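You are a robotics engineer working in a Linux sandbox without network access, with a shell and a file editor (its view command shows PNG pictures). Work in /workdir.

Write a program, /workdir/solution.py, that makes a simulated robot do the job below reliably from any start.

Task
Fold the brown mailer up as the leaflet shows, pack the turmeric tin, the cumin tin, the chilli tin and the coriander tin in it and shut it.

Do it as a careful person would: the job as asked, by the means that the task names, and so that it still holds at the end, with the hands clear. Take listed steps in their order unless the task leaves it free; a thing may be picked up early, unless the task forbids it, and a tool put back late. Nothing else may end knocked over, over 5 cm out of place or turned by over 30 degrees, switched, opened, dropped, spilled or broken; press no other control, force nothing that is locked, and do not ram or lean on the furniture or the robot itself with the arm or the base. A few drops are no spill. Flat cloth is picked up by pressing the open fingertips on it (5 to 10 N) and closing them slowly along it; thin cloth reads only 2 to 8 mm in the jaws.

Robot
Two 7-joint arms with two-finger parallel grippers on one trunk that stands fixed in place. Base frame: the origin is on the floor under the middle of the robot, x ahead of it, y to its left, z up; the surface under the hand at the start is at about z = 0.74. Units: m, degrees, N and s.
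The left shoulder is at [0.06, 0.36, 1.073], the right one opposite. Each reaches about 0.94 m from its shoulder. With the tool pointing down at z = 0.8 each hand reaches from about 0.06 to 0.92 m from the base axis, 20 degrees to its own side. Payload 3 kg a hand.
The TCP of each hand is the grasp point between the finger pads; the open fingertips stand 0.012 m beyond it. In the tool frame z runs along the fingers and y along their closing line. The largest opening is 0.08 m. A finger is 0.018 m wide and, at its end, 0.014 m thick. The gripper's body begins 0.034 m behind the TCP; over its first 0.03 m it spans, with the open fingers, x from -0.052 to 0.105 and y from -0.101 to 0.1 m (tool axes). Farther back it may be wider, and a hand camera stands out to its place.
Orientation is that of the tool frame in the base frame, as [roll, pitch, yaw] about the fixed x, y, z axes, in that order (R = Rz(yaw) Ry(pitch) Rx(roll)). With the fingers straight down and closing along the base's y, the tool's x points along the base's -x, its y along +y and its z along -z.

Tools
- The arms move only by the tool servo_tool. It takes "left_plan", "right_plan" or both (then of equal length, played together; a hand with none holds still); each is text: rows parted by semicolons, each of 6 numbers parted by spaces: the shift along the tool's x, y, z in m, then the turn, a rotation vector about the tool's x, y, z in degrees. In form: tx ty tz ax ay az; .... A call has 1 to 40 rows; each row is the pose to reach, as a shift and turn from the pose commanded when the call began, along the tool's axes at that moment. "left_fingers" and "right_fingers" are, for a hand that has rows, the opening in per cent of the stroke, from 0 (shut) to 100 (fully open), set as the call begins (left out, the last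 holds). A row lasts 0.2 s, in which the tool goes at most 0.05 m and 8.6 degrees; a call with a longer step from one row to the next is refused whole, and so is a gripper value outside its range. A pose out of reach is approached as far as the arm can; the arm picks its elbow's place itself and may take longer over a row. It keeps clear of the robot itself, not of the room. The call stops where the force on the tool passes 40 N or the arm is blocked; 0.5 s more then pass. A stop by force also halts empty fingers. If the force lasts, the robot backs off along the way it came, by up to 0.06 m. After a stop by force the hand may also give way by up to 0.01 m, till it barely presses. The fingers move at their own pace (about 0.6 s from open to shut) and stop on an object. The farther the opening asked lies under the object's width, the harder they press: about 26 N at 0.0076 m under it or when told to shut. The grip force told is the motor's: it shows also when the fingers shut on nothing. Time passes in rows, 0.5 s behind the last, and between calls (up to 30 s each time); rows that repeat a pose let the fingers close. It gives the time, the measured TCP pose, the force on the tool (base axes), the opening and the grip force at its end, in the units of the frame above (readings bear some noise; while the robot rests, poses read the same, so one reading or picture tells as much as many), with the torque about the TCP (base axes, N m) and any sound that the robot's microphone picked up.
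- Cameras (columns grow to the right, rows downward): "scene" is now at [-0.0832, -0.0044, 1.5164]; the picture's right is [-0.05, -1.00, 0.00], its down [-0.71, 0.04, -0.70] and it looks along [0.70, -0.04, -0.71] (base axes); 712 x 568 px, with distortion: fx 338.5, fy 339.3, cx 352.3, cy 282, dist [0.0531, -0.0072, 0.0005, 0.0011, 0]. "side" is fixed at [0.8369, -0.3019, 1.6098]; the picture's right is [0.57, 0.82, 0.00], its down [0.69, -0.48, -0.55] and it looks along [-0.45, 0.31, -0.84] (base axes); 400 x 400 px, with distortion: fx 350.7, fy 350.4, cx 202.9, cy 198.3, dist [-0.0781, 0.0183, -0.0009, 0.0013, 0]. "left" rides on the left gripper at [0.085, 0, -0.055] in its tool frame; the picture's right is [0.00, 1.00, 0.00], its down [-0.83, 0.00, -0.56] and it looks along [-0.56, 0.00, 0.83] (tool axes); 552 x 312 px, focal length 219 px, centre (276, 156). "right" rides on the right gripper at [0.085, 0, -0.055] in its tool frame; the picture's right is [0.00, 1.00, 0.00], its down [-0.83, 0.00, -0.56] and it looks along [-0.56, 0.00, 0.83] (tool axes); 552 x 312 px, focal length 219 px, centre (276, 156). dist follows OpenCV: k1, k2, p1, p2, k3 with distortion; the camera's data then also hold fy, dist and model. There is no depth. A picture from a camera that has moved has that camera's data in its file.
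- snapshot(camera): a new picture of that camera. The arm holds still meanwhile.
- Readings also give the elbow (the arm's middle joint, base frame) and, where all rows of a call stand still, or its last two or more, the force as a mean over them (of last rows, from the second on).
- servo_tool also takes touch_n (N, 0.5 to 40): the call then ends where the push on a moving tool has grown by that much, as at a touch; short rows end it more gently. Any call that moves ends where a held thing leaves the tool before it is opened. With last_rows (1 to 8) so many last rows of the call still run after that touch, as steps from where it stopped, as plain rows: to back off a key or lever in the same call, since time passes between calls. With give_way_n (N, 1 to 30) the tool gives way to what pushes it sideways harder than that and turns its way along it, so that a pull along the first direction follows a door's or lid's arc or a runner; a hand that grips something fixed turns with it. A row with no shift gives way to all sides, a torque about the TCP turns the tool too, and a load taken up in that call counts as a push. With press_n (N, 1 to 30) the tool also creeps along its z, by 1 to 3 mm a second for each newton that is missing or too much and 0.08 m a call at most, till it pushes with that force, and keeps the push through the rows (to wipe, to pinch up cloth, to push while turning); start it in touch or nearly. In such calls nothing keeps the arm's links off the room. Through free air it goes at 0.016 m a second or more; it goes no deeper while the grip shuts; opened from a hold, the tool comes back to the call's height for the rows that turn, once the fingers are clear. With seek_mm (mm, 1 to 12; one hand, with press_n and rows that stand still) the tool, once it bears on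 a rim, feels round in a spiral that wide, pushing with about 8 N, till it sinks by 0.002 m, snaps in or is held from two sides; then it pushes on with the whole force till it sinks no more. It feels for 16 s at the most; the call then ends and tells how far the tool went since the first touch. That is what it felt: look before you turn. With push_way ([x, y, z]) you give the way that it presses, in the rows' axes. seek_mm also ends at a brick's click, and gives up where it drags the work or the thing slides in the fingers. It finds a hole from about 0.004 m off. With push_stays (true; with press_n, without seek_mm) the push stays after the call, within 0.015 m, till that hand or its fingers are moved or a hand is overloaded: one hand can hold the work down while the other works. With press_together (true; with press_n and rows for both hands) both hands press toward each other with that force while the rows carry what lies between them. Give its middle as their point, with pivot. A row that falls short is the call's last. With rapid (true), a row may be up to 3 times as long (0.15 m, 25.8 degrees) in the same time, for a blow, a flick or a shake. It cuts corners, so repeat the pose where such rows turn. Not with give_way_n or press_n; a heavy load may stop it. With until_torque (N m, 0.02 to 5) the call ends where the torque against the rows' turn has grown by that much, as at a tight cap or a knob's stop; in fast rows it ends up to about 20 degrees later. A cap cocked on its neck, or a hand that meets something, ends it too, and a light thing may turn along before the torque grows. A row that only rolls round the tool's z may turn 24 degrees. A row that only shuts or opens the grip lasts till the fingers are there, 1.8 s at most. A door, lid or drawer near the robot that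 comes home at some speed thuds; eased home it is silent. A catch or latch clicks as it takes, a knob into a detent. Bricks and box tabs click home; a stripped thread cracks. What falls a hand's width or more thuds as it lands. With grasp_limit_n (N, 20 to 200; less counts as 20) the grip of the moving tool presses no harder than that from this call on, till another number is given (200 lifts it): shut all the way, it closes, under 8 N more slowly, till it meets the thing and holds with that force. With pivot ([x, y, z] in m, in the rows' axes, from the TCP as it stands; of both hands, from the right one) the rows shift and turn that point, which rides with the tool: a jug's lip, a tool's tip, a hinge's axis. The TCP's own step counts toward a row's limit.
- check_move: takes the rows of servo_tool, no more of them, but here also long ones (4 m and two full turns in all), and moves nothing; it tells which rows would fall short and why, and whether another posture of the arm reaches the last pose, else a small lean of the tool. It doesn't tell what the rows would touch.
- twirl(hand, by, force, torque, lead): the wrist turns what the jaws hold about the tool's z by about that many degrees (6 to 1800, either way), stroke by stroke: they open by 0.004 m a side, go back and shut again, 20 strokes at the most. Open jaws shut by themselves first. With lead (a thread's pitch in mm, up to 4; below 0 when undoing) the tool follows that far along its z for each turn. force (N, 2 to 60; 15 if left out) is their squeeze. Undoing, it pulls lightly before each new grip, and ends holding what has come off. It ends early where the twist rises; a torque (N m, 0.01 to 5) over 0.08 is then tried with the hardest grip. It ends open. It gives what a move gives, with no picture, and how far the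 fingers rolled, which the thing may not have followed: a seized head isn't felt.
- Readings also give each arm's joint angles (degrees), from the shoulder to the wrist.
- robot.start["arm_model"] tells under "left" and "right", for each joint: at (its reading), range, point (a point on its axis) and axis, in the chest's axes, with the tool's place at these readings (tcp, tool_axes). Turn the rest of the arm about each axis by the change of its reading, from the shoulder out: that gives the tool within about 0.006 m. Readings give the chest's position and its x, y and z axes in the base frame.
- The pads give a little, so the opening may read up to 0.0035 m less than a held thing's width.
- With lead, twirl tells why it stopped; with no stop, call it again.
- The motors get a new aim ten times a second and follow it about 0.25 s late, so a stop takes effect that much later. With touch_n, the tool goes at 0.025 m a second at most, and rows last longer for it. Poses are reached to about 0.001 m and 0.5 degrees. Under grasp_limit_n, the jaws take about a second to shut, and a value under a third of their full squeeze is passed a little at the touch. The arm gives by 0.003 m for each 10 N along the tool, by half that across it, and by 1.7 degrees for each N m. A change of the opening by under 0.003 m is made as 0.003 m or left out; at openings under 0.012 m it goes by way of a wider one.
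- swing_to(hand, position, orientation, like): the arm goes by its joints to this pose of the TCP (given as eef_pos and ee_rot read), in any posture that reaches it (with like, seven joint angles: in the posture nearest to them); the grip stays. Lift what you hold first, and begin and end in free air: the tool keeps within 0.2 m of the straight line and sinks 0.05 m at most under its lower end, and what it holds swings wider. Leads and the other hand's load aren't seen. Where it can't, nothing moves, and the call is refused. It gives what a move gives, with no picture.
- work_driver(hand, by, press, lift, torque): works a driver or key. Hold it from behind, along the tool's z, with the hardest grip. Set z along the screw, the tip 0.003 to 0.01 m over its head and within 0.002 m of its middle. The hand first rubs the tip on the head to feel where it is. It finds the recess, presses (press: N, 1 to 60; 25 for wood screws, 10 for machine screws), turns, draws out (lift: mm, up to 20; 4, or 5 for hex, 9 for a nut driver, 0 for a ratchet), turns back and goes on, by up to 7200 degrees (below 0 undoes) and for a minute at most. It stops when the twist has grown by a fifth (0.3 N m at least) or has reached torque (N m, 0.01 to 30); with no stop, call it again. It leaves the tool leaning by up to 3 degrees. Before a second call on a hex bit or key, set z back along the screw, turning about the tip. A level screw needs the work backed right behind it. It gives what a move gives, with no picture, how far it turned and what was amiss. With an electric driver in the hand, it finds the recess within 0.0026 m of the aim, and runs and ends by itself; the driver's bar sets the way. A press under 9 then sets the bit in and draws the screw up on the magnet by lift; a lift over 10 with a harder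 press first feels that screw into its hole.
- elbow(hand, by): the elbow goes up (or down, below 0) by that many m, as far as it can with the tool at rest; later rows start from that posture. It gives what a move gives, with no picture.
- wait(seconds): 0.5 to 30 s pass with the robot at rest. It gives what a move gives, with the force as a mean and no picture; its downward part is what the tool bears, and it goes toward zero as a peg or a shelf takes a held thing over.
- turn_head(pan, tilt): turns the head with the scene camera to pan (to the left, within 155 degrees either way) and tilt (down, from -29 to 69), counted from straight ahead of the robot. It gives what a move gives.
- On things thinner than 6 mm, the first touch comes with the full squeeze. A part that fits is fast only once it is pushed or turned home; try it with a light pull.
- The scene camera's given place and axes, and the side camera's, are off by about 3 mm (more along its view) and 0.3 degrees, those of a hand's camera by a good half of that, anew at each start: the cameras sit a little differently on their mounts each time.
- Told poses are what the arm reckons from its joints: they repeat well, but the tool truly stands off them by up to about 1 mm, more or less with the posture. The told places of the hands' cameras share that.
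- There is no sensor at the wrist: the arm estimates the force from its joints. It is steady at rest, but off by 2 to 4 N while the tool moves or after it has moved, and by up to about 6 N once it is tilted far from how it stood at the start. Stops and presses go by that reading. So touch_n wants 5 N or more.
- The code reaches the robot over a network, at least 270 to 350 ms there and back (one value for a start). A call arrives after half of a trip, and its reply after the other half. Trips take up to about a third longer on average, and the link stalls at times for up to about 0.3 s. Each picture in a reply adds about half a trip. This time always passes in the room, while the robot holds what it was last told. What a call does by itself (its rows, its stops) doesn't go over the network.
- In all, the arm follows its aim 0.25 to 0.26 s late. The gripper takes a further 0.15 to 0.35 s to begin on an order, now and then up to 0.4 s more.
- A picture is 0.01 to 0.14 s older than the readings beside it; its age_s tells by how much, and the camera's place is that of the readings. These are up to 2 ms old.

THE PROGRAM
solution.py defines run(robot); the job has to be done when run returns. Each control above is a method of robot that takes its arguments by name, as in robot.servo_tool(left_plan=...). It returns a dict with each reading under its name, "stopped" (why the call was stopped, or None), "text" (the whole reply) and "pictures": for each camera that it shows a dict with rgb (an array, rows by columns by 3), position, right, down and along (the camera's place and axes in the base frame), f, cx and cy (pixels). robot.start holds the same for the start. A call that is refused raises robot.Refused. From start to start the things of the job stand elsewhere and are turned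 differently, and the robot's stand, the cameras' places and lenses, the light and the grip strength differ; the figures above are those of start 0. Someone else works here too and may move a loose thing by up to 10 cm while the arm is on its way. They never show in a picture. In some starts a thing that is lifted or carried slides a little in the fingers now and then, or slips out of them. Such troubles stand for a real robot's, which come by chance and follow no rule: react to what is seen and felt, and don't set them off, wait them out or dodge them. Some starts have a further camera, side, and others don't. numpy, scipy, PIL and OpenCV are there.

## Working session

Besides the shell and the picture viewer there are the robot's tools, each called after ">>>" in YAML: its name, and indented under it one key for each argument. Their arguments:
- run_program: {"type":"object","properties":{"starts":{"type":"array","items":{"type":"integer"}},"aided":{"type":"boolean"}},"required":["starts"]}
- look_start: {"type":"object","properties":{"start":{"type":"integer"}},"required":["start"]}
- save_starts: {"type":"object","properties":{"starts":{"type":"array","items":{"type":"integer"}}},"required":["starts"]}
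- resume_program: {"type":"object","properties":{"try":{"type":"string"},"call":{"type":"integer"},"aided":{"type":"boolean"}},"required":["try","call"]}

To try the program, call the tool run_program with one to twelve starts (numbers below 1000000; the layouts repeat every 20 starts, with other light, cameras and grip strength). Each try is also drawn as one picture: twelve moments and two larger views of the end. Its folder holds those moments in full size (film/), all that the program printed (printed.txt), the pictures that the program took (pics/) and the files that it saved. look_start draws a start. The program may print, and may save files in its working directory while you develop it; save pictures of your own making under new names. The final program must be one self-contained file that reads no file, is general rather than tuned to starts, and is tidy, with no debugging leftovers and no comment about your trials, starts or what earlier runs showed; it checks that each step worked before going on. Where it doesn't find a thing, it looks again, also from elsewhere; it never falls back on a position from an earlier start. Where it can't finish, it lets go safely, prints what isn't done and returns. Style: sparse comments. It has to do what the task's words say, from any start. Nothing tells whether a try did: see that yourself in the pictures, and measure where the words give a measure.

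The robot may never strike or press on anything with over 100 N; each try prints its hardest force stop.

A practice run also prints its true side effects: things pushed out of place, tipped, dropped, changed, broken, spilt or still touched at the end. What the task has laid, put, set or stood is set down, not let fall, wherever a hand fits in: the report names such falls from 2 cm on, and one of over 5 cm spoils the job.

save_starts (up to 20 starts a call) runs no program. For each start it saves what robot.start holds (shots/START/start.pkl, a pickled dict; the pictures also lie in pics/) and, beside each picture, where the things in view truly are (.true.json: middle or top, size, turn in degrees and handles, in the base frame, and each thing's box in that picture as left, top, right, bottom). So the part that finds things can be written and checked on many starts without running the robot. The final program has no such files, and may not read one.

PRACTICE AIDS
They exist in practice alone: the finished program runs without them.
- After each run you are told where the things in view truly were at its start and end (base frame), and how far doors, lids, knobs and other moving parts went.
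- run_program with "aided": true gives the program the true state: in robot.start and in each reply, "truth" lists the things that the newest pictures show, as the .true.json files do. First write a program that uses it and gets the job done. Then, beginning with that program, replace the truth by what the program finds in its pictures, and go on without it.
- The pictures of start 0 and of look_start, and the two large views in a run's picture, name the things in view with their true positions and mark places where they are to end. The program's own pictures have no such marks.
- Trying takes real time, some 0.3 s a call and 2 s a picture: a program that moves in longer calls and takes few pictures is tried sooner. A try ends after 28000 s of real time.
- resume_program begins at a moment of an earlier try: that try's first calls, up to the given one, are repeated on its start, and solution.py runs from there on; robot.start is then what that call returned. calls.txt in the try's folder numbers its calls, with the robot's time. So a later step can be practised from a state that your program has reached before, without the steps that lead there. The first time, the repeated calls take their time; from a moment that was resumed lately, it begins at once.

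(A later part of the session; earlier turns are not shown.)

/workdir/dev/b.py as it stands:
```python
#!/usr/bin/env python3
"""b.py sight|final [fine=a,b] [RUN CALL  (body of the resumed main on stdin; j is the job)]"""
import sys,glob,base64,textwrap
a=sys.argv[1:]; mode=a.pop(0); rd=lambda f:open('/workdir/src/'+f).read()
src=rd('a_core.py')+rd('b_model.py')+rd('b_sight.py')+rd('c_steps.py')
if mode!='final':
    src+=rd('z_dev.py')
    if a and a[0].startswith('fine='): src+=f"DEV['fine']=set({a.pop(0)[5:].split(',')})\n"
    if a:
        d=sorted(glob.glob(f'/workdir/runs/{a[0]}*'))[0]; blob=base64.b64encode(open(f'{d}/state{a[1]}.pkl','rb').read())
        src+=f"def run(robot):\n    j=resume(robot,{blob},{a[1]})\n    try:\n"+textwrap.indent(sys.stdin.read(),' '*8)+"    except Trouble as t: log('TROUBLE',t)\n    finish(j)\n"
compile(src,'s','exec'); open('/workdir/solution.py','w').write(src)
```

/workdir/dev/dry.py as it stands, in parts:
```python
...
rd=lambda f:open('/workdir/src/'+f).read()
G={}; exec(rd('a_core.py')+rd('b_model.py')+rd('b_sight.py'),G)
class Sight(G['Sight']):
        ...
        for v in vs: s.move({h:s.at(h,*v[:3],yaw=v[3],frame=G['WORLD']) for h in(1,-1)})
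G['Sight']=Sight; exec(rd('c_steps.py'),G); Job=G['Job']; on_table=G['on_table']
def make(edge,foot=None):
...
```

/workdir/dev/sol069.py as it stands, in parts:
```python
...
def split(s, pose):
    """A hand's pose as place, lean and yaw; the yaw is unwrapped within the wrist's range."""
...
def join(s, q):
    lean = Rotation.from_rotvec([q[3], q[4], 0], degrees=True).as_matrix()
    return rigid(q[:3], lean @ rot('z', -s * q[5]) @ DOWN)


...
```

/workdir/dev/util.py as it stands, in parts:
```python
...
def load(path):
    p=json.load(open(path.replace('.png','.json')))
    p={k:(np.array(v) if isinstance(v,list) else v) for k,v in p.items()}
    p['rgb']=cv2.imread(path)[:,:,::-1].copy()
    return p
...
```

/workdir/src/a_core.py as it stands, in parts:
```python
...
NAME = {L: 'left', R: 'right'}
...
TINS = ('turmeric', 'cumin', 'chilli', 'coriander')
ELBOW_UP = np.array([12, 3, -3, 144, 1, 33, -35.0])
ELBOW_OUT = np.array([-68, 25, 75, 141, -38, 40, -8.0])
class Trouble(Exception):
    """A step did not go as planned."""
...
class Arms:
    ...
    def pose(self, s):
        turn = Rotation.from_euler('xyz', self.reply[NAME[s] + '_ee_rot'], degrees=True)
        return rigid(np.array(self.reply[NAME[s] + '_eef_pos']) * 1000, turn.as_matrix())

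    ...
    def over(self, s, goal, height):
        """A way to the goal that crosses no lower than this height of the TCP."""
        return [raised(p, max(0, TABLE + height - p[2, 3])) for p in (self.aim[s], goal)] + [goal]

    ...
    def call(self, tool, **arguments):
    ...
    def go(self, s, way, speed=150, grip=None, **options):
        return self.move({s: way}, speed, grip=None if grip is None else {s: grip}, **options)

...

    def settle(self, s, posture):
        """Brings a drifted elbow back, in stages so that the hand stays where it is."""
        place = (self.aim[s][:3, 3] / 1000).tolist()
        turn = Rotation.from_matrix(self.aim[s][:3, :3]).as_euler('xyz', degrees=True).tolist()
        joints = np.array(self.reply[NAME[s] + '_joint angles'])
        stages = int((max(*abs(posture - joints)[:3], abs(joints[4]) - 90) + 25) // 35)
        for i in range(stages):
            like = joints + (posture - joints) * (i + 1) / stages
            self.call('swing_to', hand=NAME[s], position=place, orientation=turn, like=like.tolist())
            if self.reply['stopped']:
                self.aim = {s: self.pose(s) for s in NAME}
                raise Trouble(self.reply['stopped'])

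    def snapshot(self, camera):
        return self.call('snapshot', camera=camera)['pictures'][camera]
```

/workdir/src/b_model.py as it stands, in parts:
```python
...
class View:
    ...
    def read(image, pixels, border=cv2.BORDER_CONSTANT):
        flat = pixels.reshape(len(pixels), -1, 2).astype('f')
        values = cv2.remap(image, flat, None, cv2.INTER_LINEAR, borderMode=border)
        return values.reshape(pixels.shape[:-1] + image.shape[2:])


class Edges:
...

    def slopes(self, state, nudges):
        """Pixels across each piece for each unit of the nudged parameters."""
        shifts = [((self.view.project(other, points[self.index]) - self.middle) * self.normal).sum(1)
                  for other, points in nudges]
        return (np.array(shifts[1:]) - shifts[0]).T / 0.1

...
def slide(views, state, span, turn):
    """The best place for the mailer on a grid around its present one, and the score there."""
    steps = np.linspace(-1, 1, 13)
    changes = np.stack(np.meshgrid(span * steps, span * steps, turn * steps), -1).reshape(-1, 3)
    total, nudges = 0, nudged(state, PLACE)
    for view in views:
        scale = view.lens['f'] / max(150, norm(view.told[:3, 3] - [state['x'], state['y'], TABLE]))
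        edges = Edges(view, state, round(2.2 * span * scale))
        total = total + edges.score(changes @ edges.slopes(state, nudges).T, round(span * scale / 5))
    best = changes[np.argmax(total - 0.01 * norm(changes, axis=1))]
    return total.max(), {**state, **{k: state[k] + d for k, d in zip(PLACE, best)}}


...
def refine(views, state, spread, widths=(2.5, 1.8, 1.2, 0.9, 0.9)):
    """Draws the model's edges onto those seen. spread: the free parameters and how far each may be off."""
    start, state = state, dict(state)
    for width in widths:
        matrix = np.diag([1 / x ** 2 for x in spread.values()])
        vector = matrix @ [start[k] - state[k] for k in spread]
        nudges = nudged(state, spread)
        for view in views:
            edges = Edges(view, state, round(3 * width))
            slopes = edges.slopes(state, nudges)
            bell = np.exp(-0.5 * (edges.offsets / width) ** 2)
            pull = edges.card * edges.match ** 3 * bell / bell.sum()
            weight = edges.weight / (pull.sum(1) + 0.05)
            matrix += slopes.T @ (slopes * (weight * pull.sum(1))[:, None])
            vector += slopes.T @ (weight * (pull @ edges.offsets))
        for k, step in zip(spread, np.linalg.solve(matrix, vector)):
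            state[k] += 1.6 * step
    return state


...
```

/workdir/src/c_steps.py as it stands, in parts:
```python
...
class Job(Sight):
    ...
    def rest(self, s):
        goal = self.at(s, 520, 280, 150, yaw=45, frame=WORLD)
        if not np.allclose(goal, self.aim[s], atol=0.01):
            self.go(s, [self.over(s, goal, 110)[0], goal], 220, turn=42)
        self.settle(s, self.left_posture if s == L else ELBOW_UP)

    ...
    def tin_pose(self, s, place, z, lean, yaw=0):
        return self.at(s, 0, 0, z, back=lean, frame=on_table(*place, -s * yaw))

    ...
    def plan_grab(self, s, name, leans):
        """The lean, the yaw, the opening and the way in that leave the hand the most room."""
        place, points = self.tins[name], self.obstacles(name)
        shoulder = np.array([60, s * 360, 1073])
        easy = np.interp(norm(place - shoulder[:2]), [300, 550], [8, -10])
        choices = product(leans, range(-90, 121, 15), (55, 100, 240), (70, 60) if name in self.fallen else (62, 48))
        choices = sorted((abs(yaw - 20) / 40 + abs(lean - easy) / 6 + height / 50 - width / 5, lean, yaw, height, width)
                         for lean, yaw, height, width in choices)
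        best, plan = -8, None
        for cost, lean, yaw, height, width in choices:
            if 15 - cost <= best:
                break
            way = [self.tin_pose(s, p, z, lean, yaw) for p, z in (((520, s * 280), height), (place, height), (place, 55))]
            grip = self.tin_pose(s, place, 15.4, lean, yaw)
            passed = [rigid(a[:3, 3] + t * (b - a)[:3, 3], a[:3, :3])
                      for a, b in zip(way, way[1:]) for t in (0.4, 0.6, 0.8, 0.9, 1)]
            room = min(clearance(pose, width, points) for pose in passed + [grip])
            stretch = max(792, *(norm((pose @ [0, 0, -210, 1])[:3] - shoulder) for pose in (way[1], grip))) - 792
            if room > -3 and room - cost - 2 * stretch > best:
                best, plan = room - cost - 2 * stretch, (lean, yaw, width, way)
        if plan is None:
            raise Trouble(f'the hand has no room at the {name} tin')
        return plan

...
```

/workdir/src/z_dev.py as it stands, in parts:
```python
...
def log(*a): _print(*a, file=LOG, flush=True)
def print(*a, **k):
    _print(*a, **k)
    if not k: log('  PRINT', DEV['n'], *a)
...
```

```bash
cd /workdir && python3 - <<'E'
import json,glob,numpy as np
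for l in open('/workdir/runs/077_start36/joints.jsonl'):
    d=json.loads(l)
    if 150<=d['n']<=186 : print(d['n'],*d['where'][:1],'R',np.round(np.array(d['right_eef_pos'])*1000).astype(int),np.round(d['right_joint angles']).astype(int))
res={}
for r in sorted(glob.glob('/workdir/runs/07[67]*')):
    for l in open(r+'/joints.jsonl'):
        d=json.loads(l)
        for h in('left','right'):
            q=d[h+'_joint angles']; w=d['where'][0].split('+')[0] if d['where'] else '-'
            k=(w,h[0]); res.setdefault(k,{}).setdefault(r[-2:],[]).append((q[5],abs(q[4])))
for k,v in res.items():
    m=[min(x[0] for x in vv) for kk,vv in v.items() if kk!='36']; j5=[max(x[1] for x in vv) for kk,vv in v.items() if kk!='36']
    if m and (min(m)<12 or max(j5)>85): print(k,'j6min',*np.round(m).astype(int),'j5max',round(max(j5)))
E
cat dev/kin.py | head -70
```

```text
150 push_back+10 R [ 733 -101  913] [13 41 10 83 -8 57 26]
151 push_back+11 R [ 738 -101  781] [13 62 10 63 -6 66 22]
152 push_back+12 R [ 673 -101  881] [12 35 13 97 -8 52 27]
153 push_back+13 R [ 370 -100  854] [ 18   3  22 156  -2  22  42]
154 push_back+14 R [ 370 -100  854] [ 18   2  22 155  -2  22  42]
155 push_back+15 R [ 580 -101  934] [ 12  16  15 119  -6  45  30]
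156 push_back+16 R [ 564 -321  983] [ -5   0   9 133   0  47 -41]
160 raise_back+15 R [ 565 -320  982] [ -4   0   9 133   0  47 -40]
161 fold_ear+1 R [ 565 -320  982] [ -4   0   9 133   0  47 -40]
162 fold_ear+1 R [ 520 -280  902] [ -2   3  11 144  -1  33 -34]
163 fold_ear+1 R [ 520 -280  902] [ -2   3  11 144  -1  33 -34]
167 take_front+5 R [ 520 -280  902] [ -2   3  11 144  -1  33 -34]
171 take_front+8 R [ 520 -280  902] [ -2   3  11 144  -1  33 -34]
172 take_front+9 R [ 520 -280  902] [ -2   3  11 144  -1  33 -34]
173 take_front+10 R [ 520 -280  902] [ -2   3  11 144  -1  33 -34]
174 take_front+13 R [ 520 -280  902] [ -2   3  11 144  -1  33 -34]
175 carry+2 R [ 520 -280  902] [ -2   3  11 144  -1  33 -34]
179 fold_ear+5 R [ 520 -280  902] [ -2   3  11 144  -1  33 -34]
180 fold_ear+5 R [ 587 -137  777] [-15  41  30 119  50  33 -98]
181 fold_ear+5 R [521 -82 787] [ -16   47   53  119  109  -15 -138]
182 fold_ear+5 R [521 -82 787] [ -16   47   53  119  109  -15 -138]
183 fold_ear+5 R [ 512 -170  821] [ -41   51   69  129  106  -23 -165]
184 fold_ear+5 R [ 512 -169  821] [ -41   51   70  128  106  -23 -166]
185 fold_ear+5 R [ 511 -230  881] [ -57   54   81  127  120  -33 -186]
186 fold_ear+6 R [ 514 -248  888] [ -39   34   56  117  157  -33 -209]
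('grab', 'l') j6min -4 4 4 4 4 4 4 4 4 4 4 4 4 4 4 4 3 j5max 69
('grab', 'r') j6min 3 3 3 2 4 4 4 3 3 4 4 4 4 4 4 4 4 j5max 34
('park', 'l') j6min 6 37 13 22 28 18 28 31 23 27 0 32 23 34 23 23 18 j5max 66
('drag_to_edge', 'r') j6min 21 17 17 15 21 6 21 13 17 21 17 14 6 26 16 6 6 j5max 20
('raise_front', 'r') j6min 17 16 18 16 16 16 17 16 16 17 18 17 15 19 15 16 16 j5max 98
('take_front', 'l') j6min 11 4 4 -2 12 -9 6 -9 4 12 -5 -6 -1 17 5 1 -9 j5max 96
('take_front', 'r') j6min 3 4 4 3 3 2 2 1 4 2 4 1 4 4 5 5 3 j5max 36
('carry', 'l') j6min 19 17 17 15 20 8 16 11 17 20 13 13 16 20 18 16 8 j5max 63
('carry', 'r') j6min 8 9 9 8 9 7 8 6 8 8 9 7 9 9 9 9 7 j5max 34
('bend_back', 'r') j6min 16 13 13 13 16 10 16 10 13 16 13 10 14 17 13 13 10 j5max 27
('raise_back', 'r') j6min 10 9 9 9 11 9 11 9 9 10 9 9 10 13 9 9 9 j5max 28
('let_go', 'l') j6min 15 14 13 11 15 4 12 8 14 15 9 9 12 14 14 12 4 j5max 85
('let_go', 'r') j6min 5 5 5 5 5 3 5 2 5 5 5 4 5 6 5 5 4 j5max 36
('fold_ear', 'l') j6min -11 -10 -10 -11 -10 -13 -11 -14 -10 -10 -10 -13 -10 -11 -11 -10 -12 j5max 63
('fold_ear', 'r') j6min 5 6 1 5 4 -2 4 -5 6 6 5 4 0 1 7 6 -1 j5max 106
('roll_side', 'l') j6min 7 7 6 6 7 4 7 3 6 6 6 4 6 6 6 6 4 j5max 63
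('roll_side', 'r') j6min 10 9 11 10 9 9 10 7 10 9 9 8 11 11 11 10 8 j5max 84
('pack_tins', 'r') j6min 7 33 33 8 33 33 7 -4 33 7 33 34 7 33 7 33 33 j5max 24
('pack', 'l') j6min -3 -3 -3 -3 -2 -4 -2 -5 -3 -3 -3 -4 -2 -3 -3 -2 -5 j5max 32
('pack', 'r') j6min -3 -2 -2 -1 -2 -4 -2 -5 -3 -3 -3 -4 -2 -3 -2 -2 -5 j5max 44
('fold_wing', 'l') j6min 49 49 49 49 49 48 49 47 49 49 49 48 49 50 49 49 48 j5max 96
('fold_wing', 'r') j6min 49 49 49 50 50 48 50 48 49 50 49 48 50 49 49 49 48 j5max 96
('leave_wing', 'l') j6min 39 39 38 39 38 38 39 37 38 39 38 38 38 38 39 39 38 j5max 95
('leave_wing', 'r') j6min 34 34 34 33 34 34 34 34 34 33 34 33 33 34 33 34 34 j5max 94
('fold_flaps', 'l') j6min 33 33 33 34 33 33 33 33 33 33 34 34 33 33 33 33 33 j5max 96
('crease_tuck', 'l') j6min 68 64 64 66 68 66 69 66 64 64 67 65 64 65 67 67 65 j5max 96
('ease_wing', 'l') j6min 54 54 53 53 53 53 52 53 53 52 52 53 53 53 52 j5max 156
('shut_lid', 'l') j6min 8 9 10 9 9 66 9 7 9 9 8 8 10 9 9 9 8 j5max 18
import numpy as np,pickle
from scipy.spatial.transform import Rotation as Rot
exec(open('/workdir/dev/lib0.py').read().replace("LOG=open('log.txt','w')","import sys; LOG=sys.stdout"))
AM=pickle.load(open('/workdir/shots/7/start.pkl','rb'))['arm_model']
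def screw(ax,p,deg):
    M=Rot.from_rotvec(np.radians(deg)*ax).as_matrix(); return T(p-M@p,M)
class Arm:
    def __init__(a,s):
        m=AM[NAME[s]]; a.s=s; a.q0=np.array(m['at']); a.rng=np.array(m['range'])
        a.ax=np.array(m['axis']); a.ax/=np.linalg.norm(a.ax,axis=1)[:,None]
        a.p=np.array(m['point'])*1000+[0,0,1073]
        a.tool=T(np.array(m['tcp'])*1000+[0,0,1073],Rot.from_matrix(np.array(m['tool_axes']).T).as_matrix())
        p,ax=a.p,a.ax.copy(); S=[]; ax[4]*=-s
        def cap(l,n,A,B,r):
            for t in np.linspace(0,1,max(2,int(np.linalg.norm(B-A)/20)+1)): S.append((l,n,A+(B-A)*t,r))
        b=-s*ax[5]*np.sign(ax[5][1])
        cap(2,'upper',p[1],p[2],58); cap(3,'elbow',p[3]-ax[3]*50,p[3]+ax[3]*50,58)
        cap(4,'fore',p[4]-ax[4]*384,p[4]-ax[4]*210,56)
        cap(4,'fore2',p[4]-ax[4]*200+b*40,p[4]-ax[4]*60+b*85,36)
        cap(4,'bulge',p[4]+b*40,p[4]+b*85,46)
        cap(5,'l6',p[4]-b*5,p[6]+[0,0,107],46)
        cap(5,'l6top',p[6]+[0,0,150],p[6]+[0,0,80],44)
        cap(6,'l7',p[6]+[0,0,80],p[6]+[0,0,40],44)
        W=lambda *x:(a.tool@[*x,1])[:3]
        cap(6,'knob',W(0,-s*0,-135),W(0,-70,-135),22)
        for z in(-54,-80): cap(6,'body',W(0,-81,z),W(0,81,z),21)
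        cap(6,'box',W(-38,0,-56),W(-38,0,-66),17); cap(6,'cam',W(93,0,-65),W(93,0,-65),19); cap(6,'brk',W(30,0,-92),W(80,0,-72),7)
        a.S=S; a.l=np.array([x[0] for x in S]); a.c=np.array([[*x[2],1] for x in S]); a.r=np.array([x[3] for x in S])
    def fk(a,q):
        M=np.eye(4); Ms=[]; J=[]
        for i in range(7):
            J.append((M[:3,:3]@a.ax[i],(M@[*a.p[i],1])[:3]))
            M=M@screw(a.ax[i],a.p[i],q[i]-a.q0[i]); Ms.append(M)
        E=M@a.tool
        return E,np.array(Ms),np.array([[*np.cross(w,E[:3,3]-p)/1000,*w] for w,p in J]).T
    def spheres(a,q):
        return np.einsum('nij,nj->ni',a.fk(q)[1][a.l],a.c)[:,:3]
    def ik(a,q,B,null=None):
        q=np.array(q,float)
        for _ in range(200):
            E,_,J=a.fk(q); e=np.r_[(B-E)[:3,3]/1000,Rot.from_matrix(B[:3,:3]@E[:3,:3].T).as_rotvec()]
            Jp=J.T@inv(J@J.T+1e-5*np.eye(6)); d=Jp@e
            if null is not None: d+=(np.eye(7)-Jp@J)@np.radians(null-q)*.2
            q+=np.degrees(d*min(1,.1/max(abs(d).max(),1e-9)))
            if abs(d).max()<3e-4: break
        return q
ARM={s:Arm(s) for s in(L,R)}
def clear(ql,qr):
    A,B=ARM[L],ARM[R]; d=np.linalg.norm(A.spheres(ql)[:,None]-B.spheres(qr)[None],axis=2)-A.r[:,None]-B.r[None]
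    i,j=np.unravel_index(d.argmin(),d.shape); return round(d.min()),A.S[i][1],B.S[j][1]
if __name__=='__main__':
    for tag,ql,qr in [('blk',[17.3,30.8,11.9,128.3,0.4,34.9,-154.7],[18.4,-3.7,17.1,149.4,-26.9,22.2,60.6]),
      ('blk',[16.3,28.6,14.1,133.5,0.1,31.5,-152.4],[-65.1,-38.4,131.8,140.3,56.3,14.6,22.0]),
      ('touch',[22.7,9.2,13.8,139.7,-2.4,31.2,-51.3],[-2.4,14.9,40.6,136.0,-16.4,33.3,-39.1]),
      ('ok',[28.4,5.9,5.2,143.7,-1.3,30.4,34.6],[-25.9,9.4,57.1,144.2,-16.4,32.0,45.0]),
      ('ok',[14.0,7.9,22.1,144.5,29.8,21.1,-81.4],[-10.2,19.5,49.9,133.4,-25.6,36.0,-30.9]),
      ('blk?',[5.7,8.8,30.1,143.8,63.2,22.5,-113.5],[-9.6,20.1,50.0,132.3,-26.3,38.1,-29.8]),
      ('touch',[13.3,7.9,22.9,144.4,29.0,21.1,-80.5],[-6.3,17.1,45.3,139.3,1.8,18.9,-55.0])]:
        print(tag,clear(ql,qr),ARM[L].fk(ql)[0][:3,3],ARM[R].fk(qr)[0][:3,3])
    print(ARM[L].ax,ARM[L].rng)
def stand(s,q):
    A=ARM[s]; c=A.spheres(q); k=A.l>=3
    d=np.linalg.norm(np.maximum(0,np.c_[c[k,0]-155,c[k,2]-740]),axis=1)-A.r[k]
    return round(d.min())
def table(s,q):
    A=ARM[s]; c=A.spheres(q); d=c[:,2]-740-A.r; i=d.argmin(); return round(d[i]),A.S[i][1]
def wall(q): return round((ARM[R].spheres(q)[:,1]-ARM[R].r).min()+530)
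def margin(s,q):
    d=np.minimum(q-ARM[s].rng[:,0],ARM[s].rng[:,1]-q); return round(d.min()),int(d.argmin())+1
class Fake:
```

```bash
cd /workdir && python3 - <<'E'
import json,glob,numpy as np,pickle
print(pickle.load(open('/workdir/shots/7/start.pkl','rb'))['arm_model']['right']['range'])
for r in sorted(glob.glob('/workdir/runs/07[67]*')):
    D=[json.loads(l) for l in open(r+'/joints.jsonl')]
    E=[d for d in D if d['where'][:1]==['fold_ear+5']][:6]
    st=pickle.load(open(sorted(glob.glob(r+'/state1??.pkl'))[0],'rb'))[0]
    n=next(d for d in D if d['n']==E[-1]['n']+1)
    f=lambda d,sl:' '.join(map(str,np.round(d['right_joint angles']).astype(int)[sl]))
    print(r[-2:],st['foot'],'|',f(E[0],slice(0,3)),'|',f(E[1],slice(4,6)),'|',f(E[2],slice(0,7)),'|',f(E[4],slice(4,6)),'|',f(E[5],slice(4,6)),'|',f(n,slice(0,7)))
E
```

```text
[[-164.0, 164.0], [-99.0, 99.0], [-164.0, 164.0], [6.0, 174.0], [-164.0, 164.0], [-33.0, 179.0], [-209.0, 119.0]]
12 764 | 15 3 -5 | 63 42 | 10 32 26 127 91 5 -106 | 87 13 | 87 13 | -1 6 17 146 70 23 -114
20 720 | 21 3 -11 | 65 42 | 13 30 21 128 93 7 -107 | 89 15 | 89 15 | 3 6 12 147 72 23 -115
22 720 | 9 3 0 | 59 38 | 1 34 34 127 88 1 -107 | 84 10 | 84 10 | -11 6 27 146 69 22 -113
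24 722 | 18 3 -8 | 63 42 | 11 31 24 127 91 6 -107 | 87 14 | 87 14 | 0 6 15 146 70 23 -115
25 769 | 13 3 -3 | 62 41 | 7 32 28 128 90 4 -106 | 88 13 | 88 13 | -3 6 19 147 71 22 -115
26 671 | 10 3 0 | 62 37 | -3 35 40 128 100 -2 -120 | 92 10 | 92 10 | -12 3 29 150 74 22 -116
27 769 | 12 3 -2 | 62 41 | 7 32 28 128 89 4 -106 | 86 12 | 86 12 | -4 6 20 146 70 22 -114
29 665 | 7 3 2 | 61 36 | -6 36 43 127 106 -5 -127 | 92 9 | 92 9 | -17 3 34 151 74 22 -117
30 725 | 23 3 -13 | 66 43 | 14 30 21 128 93 7 -107 | 89 15 | 89 15 | 4 6 12 147 72 23 -115
31 771 | 18 3 -8 | 66 43 | 13 31 21 127 93 7 -107 | 88 15 | 88 15 | 4 6 12 146 71 23 -114
23 722 | 16 3 -6 | 64 42 | 10 31 25 127 92 5 -107 | 88 14 | 88 14 | 0 6 16 146 71 23 -115
28 675 | 13 3 -3 | 64 40 | 7 31 29 129 97 4 -112 | 91 13 | 91 13 | -2 4 19 149 72 22 -116
33 723 | 10 3 0 | 58 38 | 1 34 34 128 86 1 -105 | 84 10 | 84 10 | -12 6 27 146 69 22 -114
34 821 | 7 3 3 | 59 38 | 1 34 34 128 87 1 -105 | 86 10 | 86 10 | -12 6 27 147 70 22 -114
35 724 | 24 3 -14 | 66 44 | 15 30 20 127 92 8 -106 | 88 15 | 88 15 | 5 6 11 146 71 23 -114
36 816 | -2 3 11 | 50 33 | -16 47 53 119 109 -15 -138 | 106 -23 | 106 -23 | -57 54 81 127 120 -33 -186
39 721 | 22 3 -12 | 65 44 | 13 31 22 127 92 7 -106 | 88 15 | 88 15 | 3 6 12 146 71 23 -114
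46 673 | 10 3 0 | 61 38 | -2 34 38 128 96 -1 -115 | 89 10 | 89 10 | -11 4 28 149 72 22 -115
```

```bash
cd /workdir && python3 - <<'E'
import json,glob,numpy as np,pickle
res={}
for r in sorted(glob.glob('/workdir/runs/07[67]*')):
    D=[json.loads(l) for l in open(r+'/joints.jsonl')]
    sw={int(l.split()[0]) for l in open(r+'/calls.txt') if 'swing' in l}
    for a,b in zip(D,D[1:]):
        if b['n'] in sw:
            d={h:abs(np.subtract(a[h+'_joint angles'],b[h+'_joint angles'])).max() for h in('left','right')}
            h=max(d,key=d.get)
            if d[h]<1: res.setdefault('none',[]).append((r[-2:],b['where'][0] if b['where'] else '',round(a['left_joint angles'][0]),round(a['right_joint angles'][0])))
            else: res.setdefault(h,set()).add((round(a[h+'_joint angles'][0]),round(b[h+'_joint angles'][0])))
print(res.pop('none'))
for h in res: print(h,*[f'{a}>{b}' for a,b in sorted(res[h])])
E
```

```text
[('12', 'fold_side+1', -71, 24), ('12', 'fold_side+5', 0, 22), ('12', 'fold_side+11', -73, 22), ('12', 'pack_tins+3', 9, 22), ('12', 'pack_tins+3', 20, 22), ('12', 'pack_tins+3', 22, 55), ('12', 'shut+8', 23, 7), ('20', 'fold_ear+1', -70, 3), ('22', '', -73, 2), ('22', 'park+11', -70, 2), ('22', 'fold_side+1', -71, 23), ('24', 'fold_ear+1', -73, 0), ('24', 'pack_tins+3', 1, 62), ('24', 'pack_tins+3', 21, 25), ('24', 'pack_tins+3', 16, 25), ('25', 'fold_ear+6', -24, 1), ('25', 'fold_ear+1', -72, 1), ('26', 'fold_ear+1', -73, -1), ('26', 'pack_tins+3', 14, 23), ('27', 'fold_ear+6', -18, 0), ('27', 'fold_ear+1', -73, 0), ('27', 'fold_side+1', -72, 24), ('27', 'fold_side+5', 1, 22), ('27', 'fold_side+11', -73, 22), ('27', 'pack_tins+3', 10, 22), ('27', 'pack_tins+3', 10, 22), ('27', 'pack_tins+3', 22, 22), ('27', 'pack_tins+3', 22, 55), ('29', 'fold_ear+1',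 -73, 0), ('29', 'pack_tins+3', 22, 41), ('29', 'pack_tins+3', 22, 11), ('29', 'pack_tins+3', 22, 60), ('30', 'raise_front+24', -73, 23), ('30', 'fold_ear+1', -73, 23), ('30', 'fold_side+5', 0, 22), ('30', 'fold_side+11', -73, 22), ('31', 'pack_tins+3', -1, 58), ('23', 'fold_ear+1', -73, 0), ('23', 'pack_tins+3', 9, 25), ('23', 'pack_tins+3', 16, 25), ('23', 'pack_tins+3', 14, 25), ('23', 'pack_tins+3', 20, 25), ('28', 'raise_front+24', -73, 22), ('28', 'fold_ear+6', -15, 0), ('28', 'fold_ear+1', -73, 0), ('33', 'fold_side+1', -71, 23), ('34', 'fold_side+1', -71, 24), ('34', 'fold_side+5', 1, 23), ('34', 'fold_side+11', -73, 23), ('34', 'pack_tins+3', 11, 23), ('34', 'pack_tins+3', 16, 23), ('35', 'raise_front+24', -73, 23), ('35', 'fold_ear+1', -73, 24), ('35', 'fold_side+1', -71, 24), ('35', 'fold_side+5', 0, 23), ('35', 'fold_side+11', -73, 22), ('35', 'pack_tins+3', 1, 22), ('35', 'pack_tins+3', 1, 64), ('35', 'pack_tins+3', 1, 18), ('35', 'pack_tins+3', 0, 18), ('35', 'pack_tins+3', 0, 59), ('36', 'park+11', -73, 2), ('36', 'fold_ear+1', -72, -2), ('39', 'raise_front+24', -72, 23), ('39', 'fold_ear+1', -73, 22), ('46', 'park+11', -72, 3), ('46', 'pack_tins+3', 14, 22)]
left -73>-50 -73>-49 -73>-48 -72>-50 -70>-73 -69>-73 -69>-72 -68>-73 -67>-73 -66>-73 -66>-72 -65>-73 -64>-73 -63>-73 -60>-73 -50>-73 -50>-32 -50>-29 -50>-26 -50>-25 -50>-21 -50>-19 -50>-18 -50>-17 -49>-73 -49>-31 -49>-28 -49>-25 -49>-24 -49>-20 -49>-18 -48>-73 -48>-72 -48>-18 -47>-73 -44>-73 -42>-72 -40>-73 -37>-73 -34>-73 -33>-73 -32>-73 -32>8 -31>12 -30>-73 -29>9 -28>-73 -28>9 -27>-73 -26>-73 -26>-72 -26>1 -25>4 -25>6 -24>-1 -23>-48 -21>9 -20>11 -19>8 -19>10 -18>1 -18>9 -18>10 -17>-2 -17>11 -15>-48 -14>-49 -13>-50 -13>-49 -13>-48 -13>-47 -12>-50 -12>-48 -10>-50 -10>-48 -9>-48 2>-42 4>-44 5>-40 6>-34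 6>-30 6>-27 7>-34 7>-30 7>-28 8>-34 8>-33 8>-32 9>-30 9>-26 10>-27 11>-28 25>12 30>17 32>20 36>22 40>15 41>17 42>11 42>14 43>14 43>20 44>13 44>19 46>16 46>21 47>22 48>11 48>20 49>12 49>14 49>22 50>18 50>19 51>16 52>15 52>16 52>19 52>22 53>14 53>19 57>14 60>36 60>42 60>43 60>46 65>40
right -15>0 -14>-1 -10>4 -8>8 -6>8 -6>10 -5>9 -5>10 -4>10 -2>12 26>11 27>14 31>15 33>18 33>19 34>18 34>21 35>20 36>13 36>21 36>22 37>24 37>25 38>18 38>23 38>24 39>12 39>13 39>14 39>24 40>12 40>13 40>15 41>14 41>16 42>18 42>19 42>23 43>13 43>18 44>18 47>14 48>16 48>19 49>18 49>22 50>15 51>13 51>14 51>15 51>19 51>20 52>16 53>14 53>19 54>11 56>25 58>39 59>39 59>44 60>38 60>41 61>42 62>40 66>40
```

```bash
cd /workdir && cat > dev/ed.py <<'E'
def edit(p,*pairs):
    p='/workdir/src/'+p; s=open(p).read()
    for a,b in zip(pairs[::2],pairs[1::2]):
        assert s.count(a)==1,(s.count(a),a)
        s=s.replace(a,b)
    open(p,'w').write(s)
E
cd dev && python3 - <<'E'
from ed import edit
s=open('../src/a_core.py').read()
old=s[s.index('    def settle(self'):s.index('    def snapshot')]
edit('a_core.py',old,'''    def swing(self, s, pose, like):
        turn = Rotation.from_matrix(pose[:3, :3]).as_euler('xyz', degrees=True)
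        self.call('swing_to', hand=NAME[s], position=(pose[:3, 3] / 1000).tolist(),
                  orientation=turn.tolist(), like=like.tolist())
        self.aim[s] = pose
        if self.reply['stopped']:
            self.aim = {s: self.pose(s) for s in NAME}
            raise Trouble(self.reply['stopped'])

    def settle(self, s, pose, posture):
        """Brings a drifted elbow or wrist back, in stages so that the hand keeps near the pose."""
        for _ in range(5):
            joints = np.array(self.reply[NAME[s] + '_joint angles'])
            off = abs(posture - joints).max()
            stages = int((off + 25) // 35)
            for i in range(stages):
                self.swing(s, pose, joints + (posture - joints) * (i + 1) / stages * max(1, 18 / off))

''','[12, 3, -3, 144','[17, 3, -7, 144')
edit('c_steps.py','''            self.go(s, [self.over(s, goal, 110)[0], goal], 220, turn=42)
        self.settle(s, self.left_posture''','''            self.go(s, [self.over(s, goal, 110)[0], goal], 220, turn=42, soft=True)
            if self.reply['stopped']:
                raise Trouble(self.reply['stopped'])
        self.settle(s, goal, self.left_posture''')
E
sed -n '/^class Fake/,$p' kin.py; python3 dry.py 234 388 | cut -c1-160
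```

```text
class Fake:
    def __init__(f,null=0):
        f.q={s:ARM[s].q0.copy() for s in(L,R)}; f.c={s:ARM[s].fk(f.q[s])[0] for s in(L,R)}; f.start=f.out(); f.worst=[]
    def out(f):
        o=dict(time=0,stopped=None,text='',pictures={})
        for s in(L,R):
            n=NAME[s]; o.update({n+'_eef_pos':f.c[s][:3,3]/1000,n+'_ee_rot':Rot.from_matrix(f.c[s][:3,:3]).as_euler('xyz',degrees=True),n+'_width':0,n+'_force':np.zeros(3),n+'_joint angles':f.q[s].round(1)})
        return o
    def servo_tool(f,**a):
        P={s:[np.array(r.split(),float) for r in a[NAME[s]+'_plan'].split(';')] for s in(L,R) if NAME[s]+'_plan' in a}; c0=dict(f.c)
        for i in range(len(list(P.values())[0])):
            for s in P:
                f.c[s]=c0[s]@T(P[s][i][:3]*1000,Rot.from_rotvec(P[s][i][3:],degrees=True).as_matrix()); f.q[s]=ARM[s].ik(f.q[s],f.c[s])
            f.worst.append((clear(f.q[L],f.q[R]),min(stand(s,f.q[s]) for s in P),min(margin(s,f.q[s])+(NAME[s][0],) for s in P),min(table(s,f.q[s]) for s in P),wall(f.q[R]),min((round(f.q[s][3]-np.linalg.norm((ARM[s].fk(f.q[s])[0]-f.c[s])[:3,3])),NAME[s][0]) for s in P),min((round(abs(f.q[s][5])),NAME[s][0]) for s in P)))
        return f.out()
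    def swing_to(f,hand,position,orientation,like=None):
        s=L if hand=='left' else R; f.c[s]=T(np.array(position)*1000,Rot.from_euler('xyz',orientation,degrees=True).as_matrix())
        f.q[s]=ARM[s].ik(like,f.c[s],np.array(like,float)); return f.out()
    def wait(f,seconds): return f.out()
    def report(f):
        w=f.worst; f.worst=[]
        return ('arms',min(x[0] for x in w),'stand',min(x[1] for x in w),'joint',min(x[2] for x in w),'table',min(x[3] for x in w),'wall',min(x[4] for x in w),'j4',min(x[5] for x in w),'j6',min(x[6] for x in w)) if w else ''
def dry(verbose=True):
    f=Fake(); b=Bot(f); b.ang=lambda *a:None; b.snap=lambda *a:None
    b.rep=lambda tag,hs:print(tag,*f.report()) if tag and verbose else None
    return f,b
def family(s,B,q=None):
    A=ARM[s]; E=A.fk(A.q0)[0]; q=A.q0
    mid=join(s,np.r_[560,s*100,950,0,0,split(s,B)[5]/2])
    for X,Y in((E,mid),(mid,B)):
        p,r=split(s,X),split(s,Y)
        for t in np.linspace(0,1,8): q=A.ik(q,join(s,p+(r-p)*t))
    out=[q]
    for sg in(1,-1):
        x=q; prev=None
        for _ in range(14):
            n=np.linalg.svd(A.fk(x)[2])[2][-1]
            if prev is None: n*=sg*np.sign(n[0]-n[2]+1e-9)
            elif n@prev<0: n=-n
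            prev=n; x=A.ik(x+n*14,B)
            out=out+[x] if sg>0 else [x]+out
    return out
def elbow(s,q): return (ARM[s].fk(q)[1][2]@[*ARM[s].p[3],1])[:3]
def track(s,q,path,step=True):
    Q=[]; A=ARM[s]; P=[path[0]]
    for X,Y in zip(path,path[1:]):
        p,r=split(s,X),split(s,Y); n=max(1,int(max(gap(X,Y)[0]/25,gap(X,Y)[1]/8))); P+=[join(s,p+(r-p)*(i+1)/n) for i in range(n)]
    for B in P: q=A.ik(q,B); Q.append(q)
    return np.array(Q)
def sph(s,Q): return np.array([ARM[s].spheres(q) for q in Q])
def cl2(s,SA,SB):
    A,B=ARM[s],ARM[-s]; d=np.linalg.norm(SA[:,:,None]-SB[:,None],axis=3)-A.r[None,:,None]-B.r[None,None]
    k,i,j=np.unravel_index(d.argmin(),d.shape); return round(d.min()),A.S[i][1],B.S[j][1]
def good(s,Q):
    return min(margin(s,q)[0] for q in Q), min(table(s,q)[0] for q in Q), round(np.abs(np.diff(Q,axis=0)).max()) if len(Q)>1 else 0
234
   rest(1,) arms (32, 'body', 'cam') stand 9 joint (14, 4, 'r') table (9, 'box') wall 60 j4 (138, 'l') j6 (14, 'r') leaf 15
   let_go() arms (157, 'box', 'box') stand 89 joint (6, 4, 'r') table (41, 'body') wall 100 j4 (136, 'l') j6 (7, 'r') leaf 15
   push_back() arms (78, 'l6top', 'body') stand 153 joint (7, 4, 'r') table (71, 'box') wall 62 j4 (96, 'r') j6 (19, 'r') leaf 14
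   take_front(1,) arms (255, 'l6top', 'bulge') stand 82 joint (5, 4, 'l') table (75, 'cam') wall 79 j4 (142, 'l') j6 (1, 'l') leaf 15
   prop_lid(1,) arms (18, 'box', 'bulge') stand 182 joint (27, 4, 'l') table (72, 'cam') wall 112 j4 (109, 'l') j6 (19, 'l') leaf 15
388
   push_back() arms (78, 'l6top', 'body') stand 198 joint (17, 4, 'r') table (71, 'box') wall 68 j4 (62, 'r') j6 (21, 'r') leaf 15
```

```bash
cd /workdir && python3 - <<'E'
import json,glob,numpy as np,re
for r in sorted(glob.glob('/workdir/runs/07[67]*')+glob.glob('/workdir/runs/069*')):
    D=[json.loads(l) for l in open(r+'/rec.jsonl')]; out=[]
    for a,b in zip(D,D[1:]):
        w=b['where'][0].split('+')[0] if b['where'] else '-'; wa=a['where'][0].split('+')[0] if a['where'] else '-'
        for k in a['tins']:
            d=np.linalg.norm(np.subtract(a['tins'][k],b['tins'][k])[:2])
            if d>8 and wa not in('grab','pack'): out.append(f'{b["n"]}:{wa}>{w}:{k[:3]}{d:.0f}')
        d=np.linalg.norm(np.subtract(b['box'],b['prior'])[:2])
        if d>12 and b['cam']=='right' and w not in('survey','drag_to_edge'): out.append(f'{b["n"]}:{w}:box{d:.0f}')
    t=open(r+'/log.txt').read()
    print(r[-11:],t.count(' park '),t.count(' pack '),*out)
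print([json.loads(l)['left_joint angles'] for l in open(r+'/joints.jsonl')][-1])
E
```

```text
/069_start1 4 4 504:take_tuck>fold_flaps:tur9
069_start12 4 3
069_start17 5 4 547:take_tuck>fold_flaps:tur9 547:take_tuck>fold_flaps:cum8
069_start18 3 4
/069_start6 3 0 94:-:box37 114:-:box13
/069_start8 4 4 28:->grab:chi51
076_start12 3 4 502:shut>shut:tur17 502:shut>shut:cum21 502:shut>shut:chi14 502:shut>shut:cor10 504:shut:box14
076_start20 4 4
076_start22 4 5 375:pack_tins>grab:cum90
076_start24 4 4 486:take_tuck>fold_flaps:cor8
076_start25 4 4 486:take_tuck>fold_flaps:cor9
076_start26 3 4
076_start27 5 5 372:pack_tins>grab:cor72
076_start29 4 5
076_start30 4 4
076_start31 3 4 470:take_tuck>fold_flaps:cor9
077_start23 3 5 499:take_tuck>fold_flaps:tur9 499:take_tuck>fold_flaps:cum9 499:take_tuck>fold_flaps:chi9 499:take_tuck>fold_flaps:cor10
077_start28 3 4 474:take_tuck>fold_flaps:cor8
077_start33 3 4
077_start34 4 5 420:pack_tins>grab:chi85
077_start35 4 5 398:pack_tins>grab:tur61 507:take_tuck>fold_flaps:tur9 507:take_tuck>fold_flaps:chi10 507:take_tuck>fold_flaps:cor9
077_start36 3 0 112:raise_front:box12
077_start39 3 4 473:take_tuck>fold_flaps:chi8 473:take_tuck>fold_flaps:cor9
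077_start46 3 5 425:pack_tins>grab:tur78 490:take_tuck>fold_flaps:cor8
[12.8, 3.0, -2.8, 143.6, 0.4, 33.5, -35.3]
```

```bash
cd /workdir; ls runs/077_start23/pics | head -5; ls runs/077_start23/film
```

```text
000_left.json
000_left.png
000_right.json
000_right.png
000_scene.json
00_0s.png
01_82s.png
02_157s.png
03_354s.png
04_448s.png
05_570s.png
06_654s.png
07_808s.png
08_872s.png
09_936s.png
10_1015s.png
11_1107s.png
```

```bash
cd /workdir && python3 dev/b.py final && python3 -m pyflakes solution.py; awk 'length>120' solution.py | wc -l; wc solution.py
```

```text
1
 1383  8430 65435 solution.py
python3.13: No module named pyflakes
```

View /workdir/runs/077_start23/film.png

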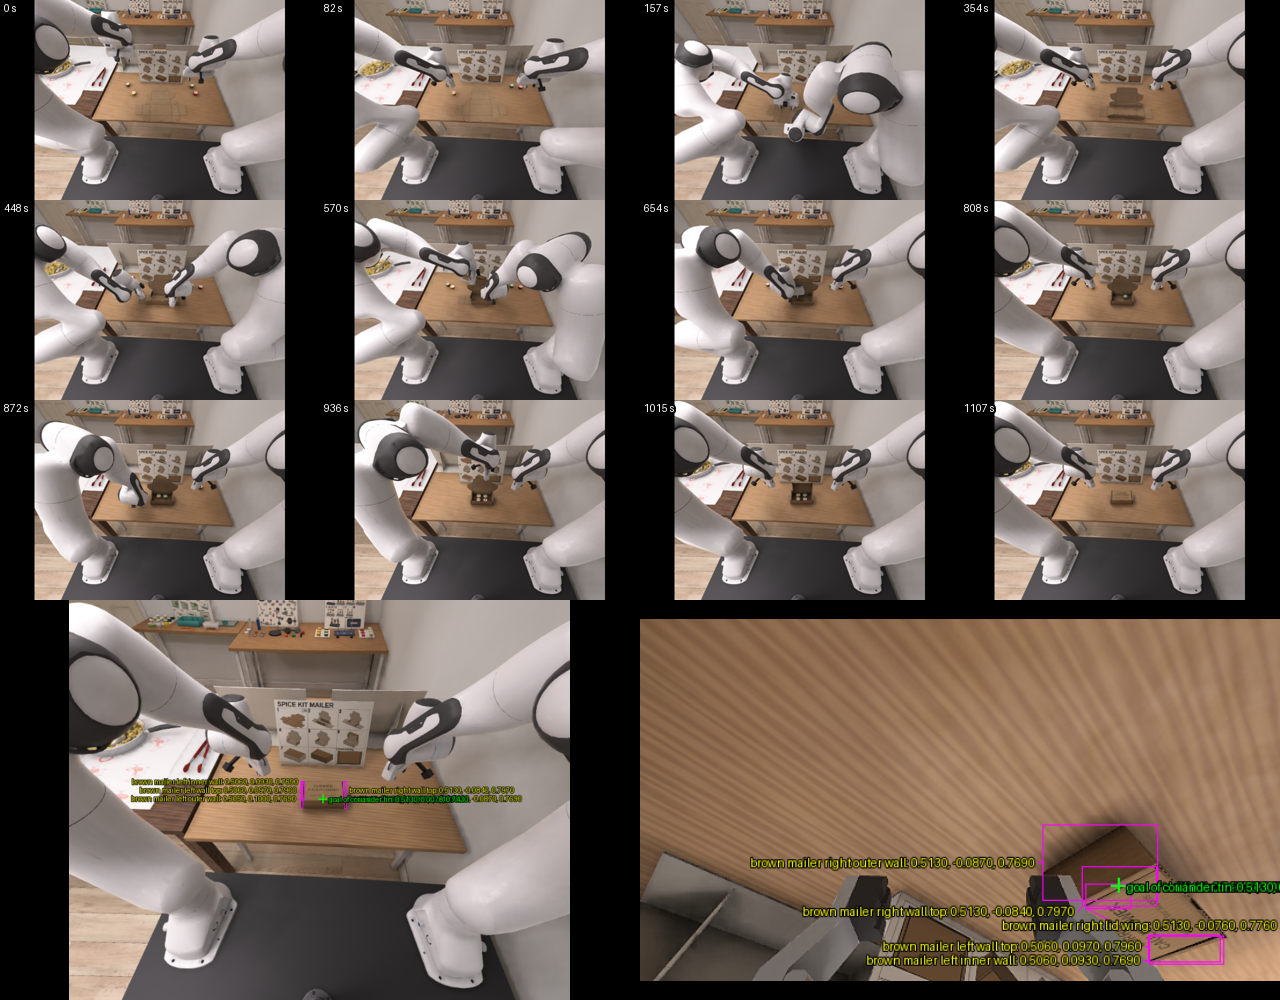

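```bash
cd /workdir && cat > dev/lint.py <<'E'
import ast,re,collections
s=open('/workdir/solution.py').read(); t=ast.parse(s); c=collections.Counter(re.findall(r'\w+',s))
names=set()
for n in ast.walk(t):
    if isinstance(n,(ast.FunctionDef,ast.ClassDef)): names.add(n.name)
    if isinstance(n,ast.alias): names.add(n.asname or n.name)
    if isinstance(n,ast.Name) and isinstance(n.ctx,ast.Store): names.add(n.id)
    if isinstance(n,ast.Attribute) and isinstance(n.ctx,ast.Store): names.add(n.attr)
    if isinstance(n,ast.FunctionDef):
        used={m.id for m in ast.walk(n) if isinstance(m,ast.Name)}
        for a in n.args.args:
            if a.arg not in used and a.arg!='self': print('unused arg',n.name,a.arg)
print('once:',[n for n in names if c[n]==1]); print([(i+1,l[:50]) for i,l in enumerate(s.split('\n')) if len(l)>120])
E
python3 dev/lint.py
```

```text
unused arg slopes state
once: ['run']
[(738, '            way = [self.tin_pose(s, p, z, lean, ya')]
```

```bash
cd /workdir/dev && python3 - <<'E'
from ed import edit
edit('b_model.py','def slopes(self, state, nudges)','def slopes(self, nudges)','edges.slopes(state, nudges).T','edges.slopes(nudges).T','slopes = edges.slopes(state, nudges)','slopes = edges.slopes(nudges)')
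edit('c_steps.py','''            way = [self.tin_pose(s, p, z, lean, yaw) for p, z in (((520, s * 280), height), (place, height), (place, 55))]
''','''            way = [self.tin_pose(s, p, z, lean, yaw)
                   for p, z in (((520, s * 280), height), (place, height), (place, 55))]
''')
E
cd .. && python3 dev/b.py final && python3 dev/lint.py && cp solution.py dev/final_v1.py
```

```text
once: ['run']
[]
```

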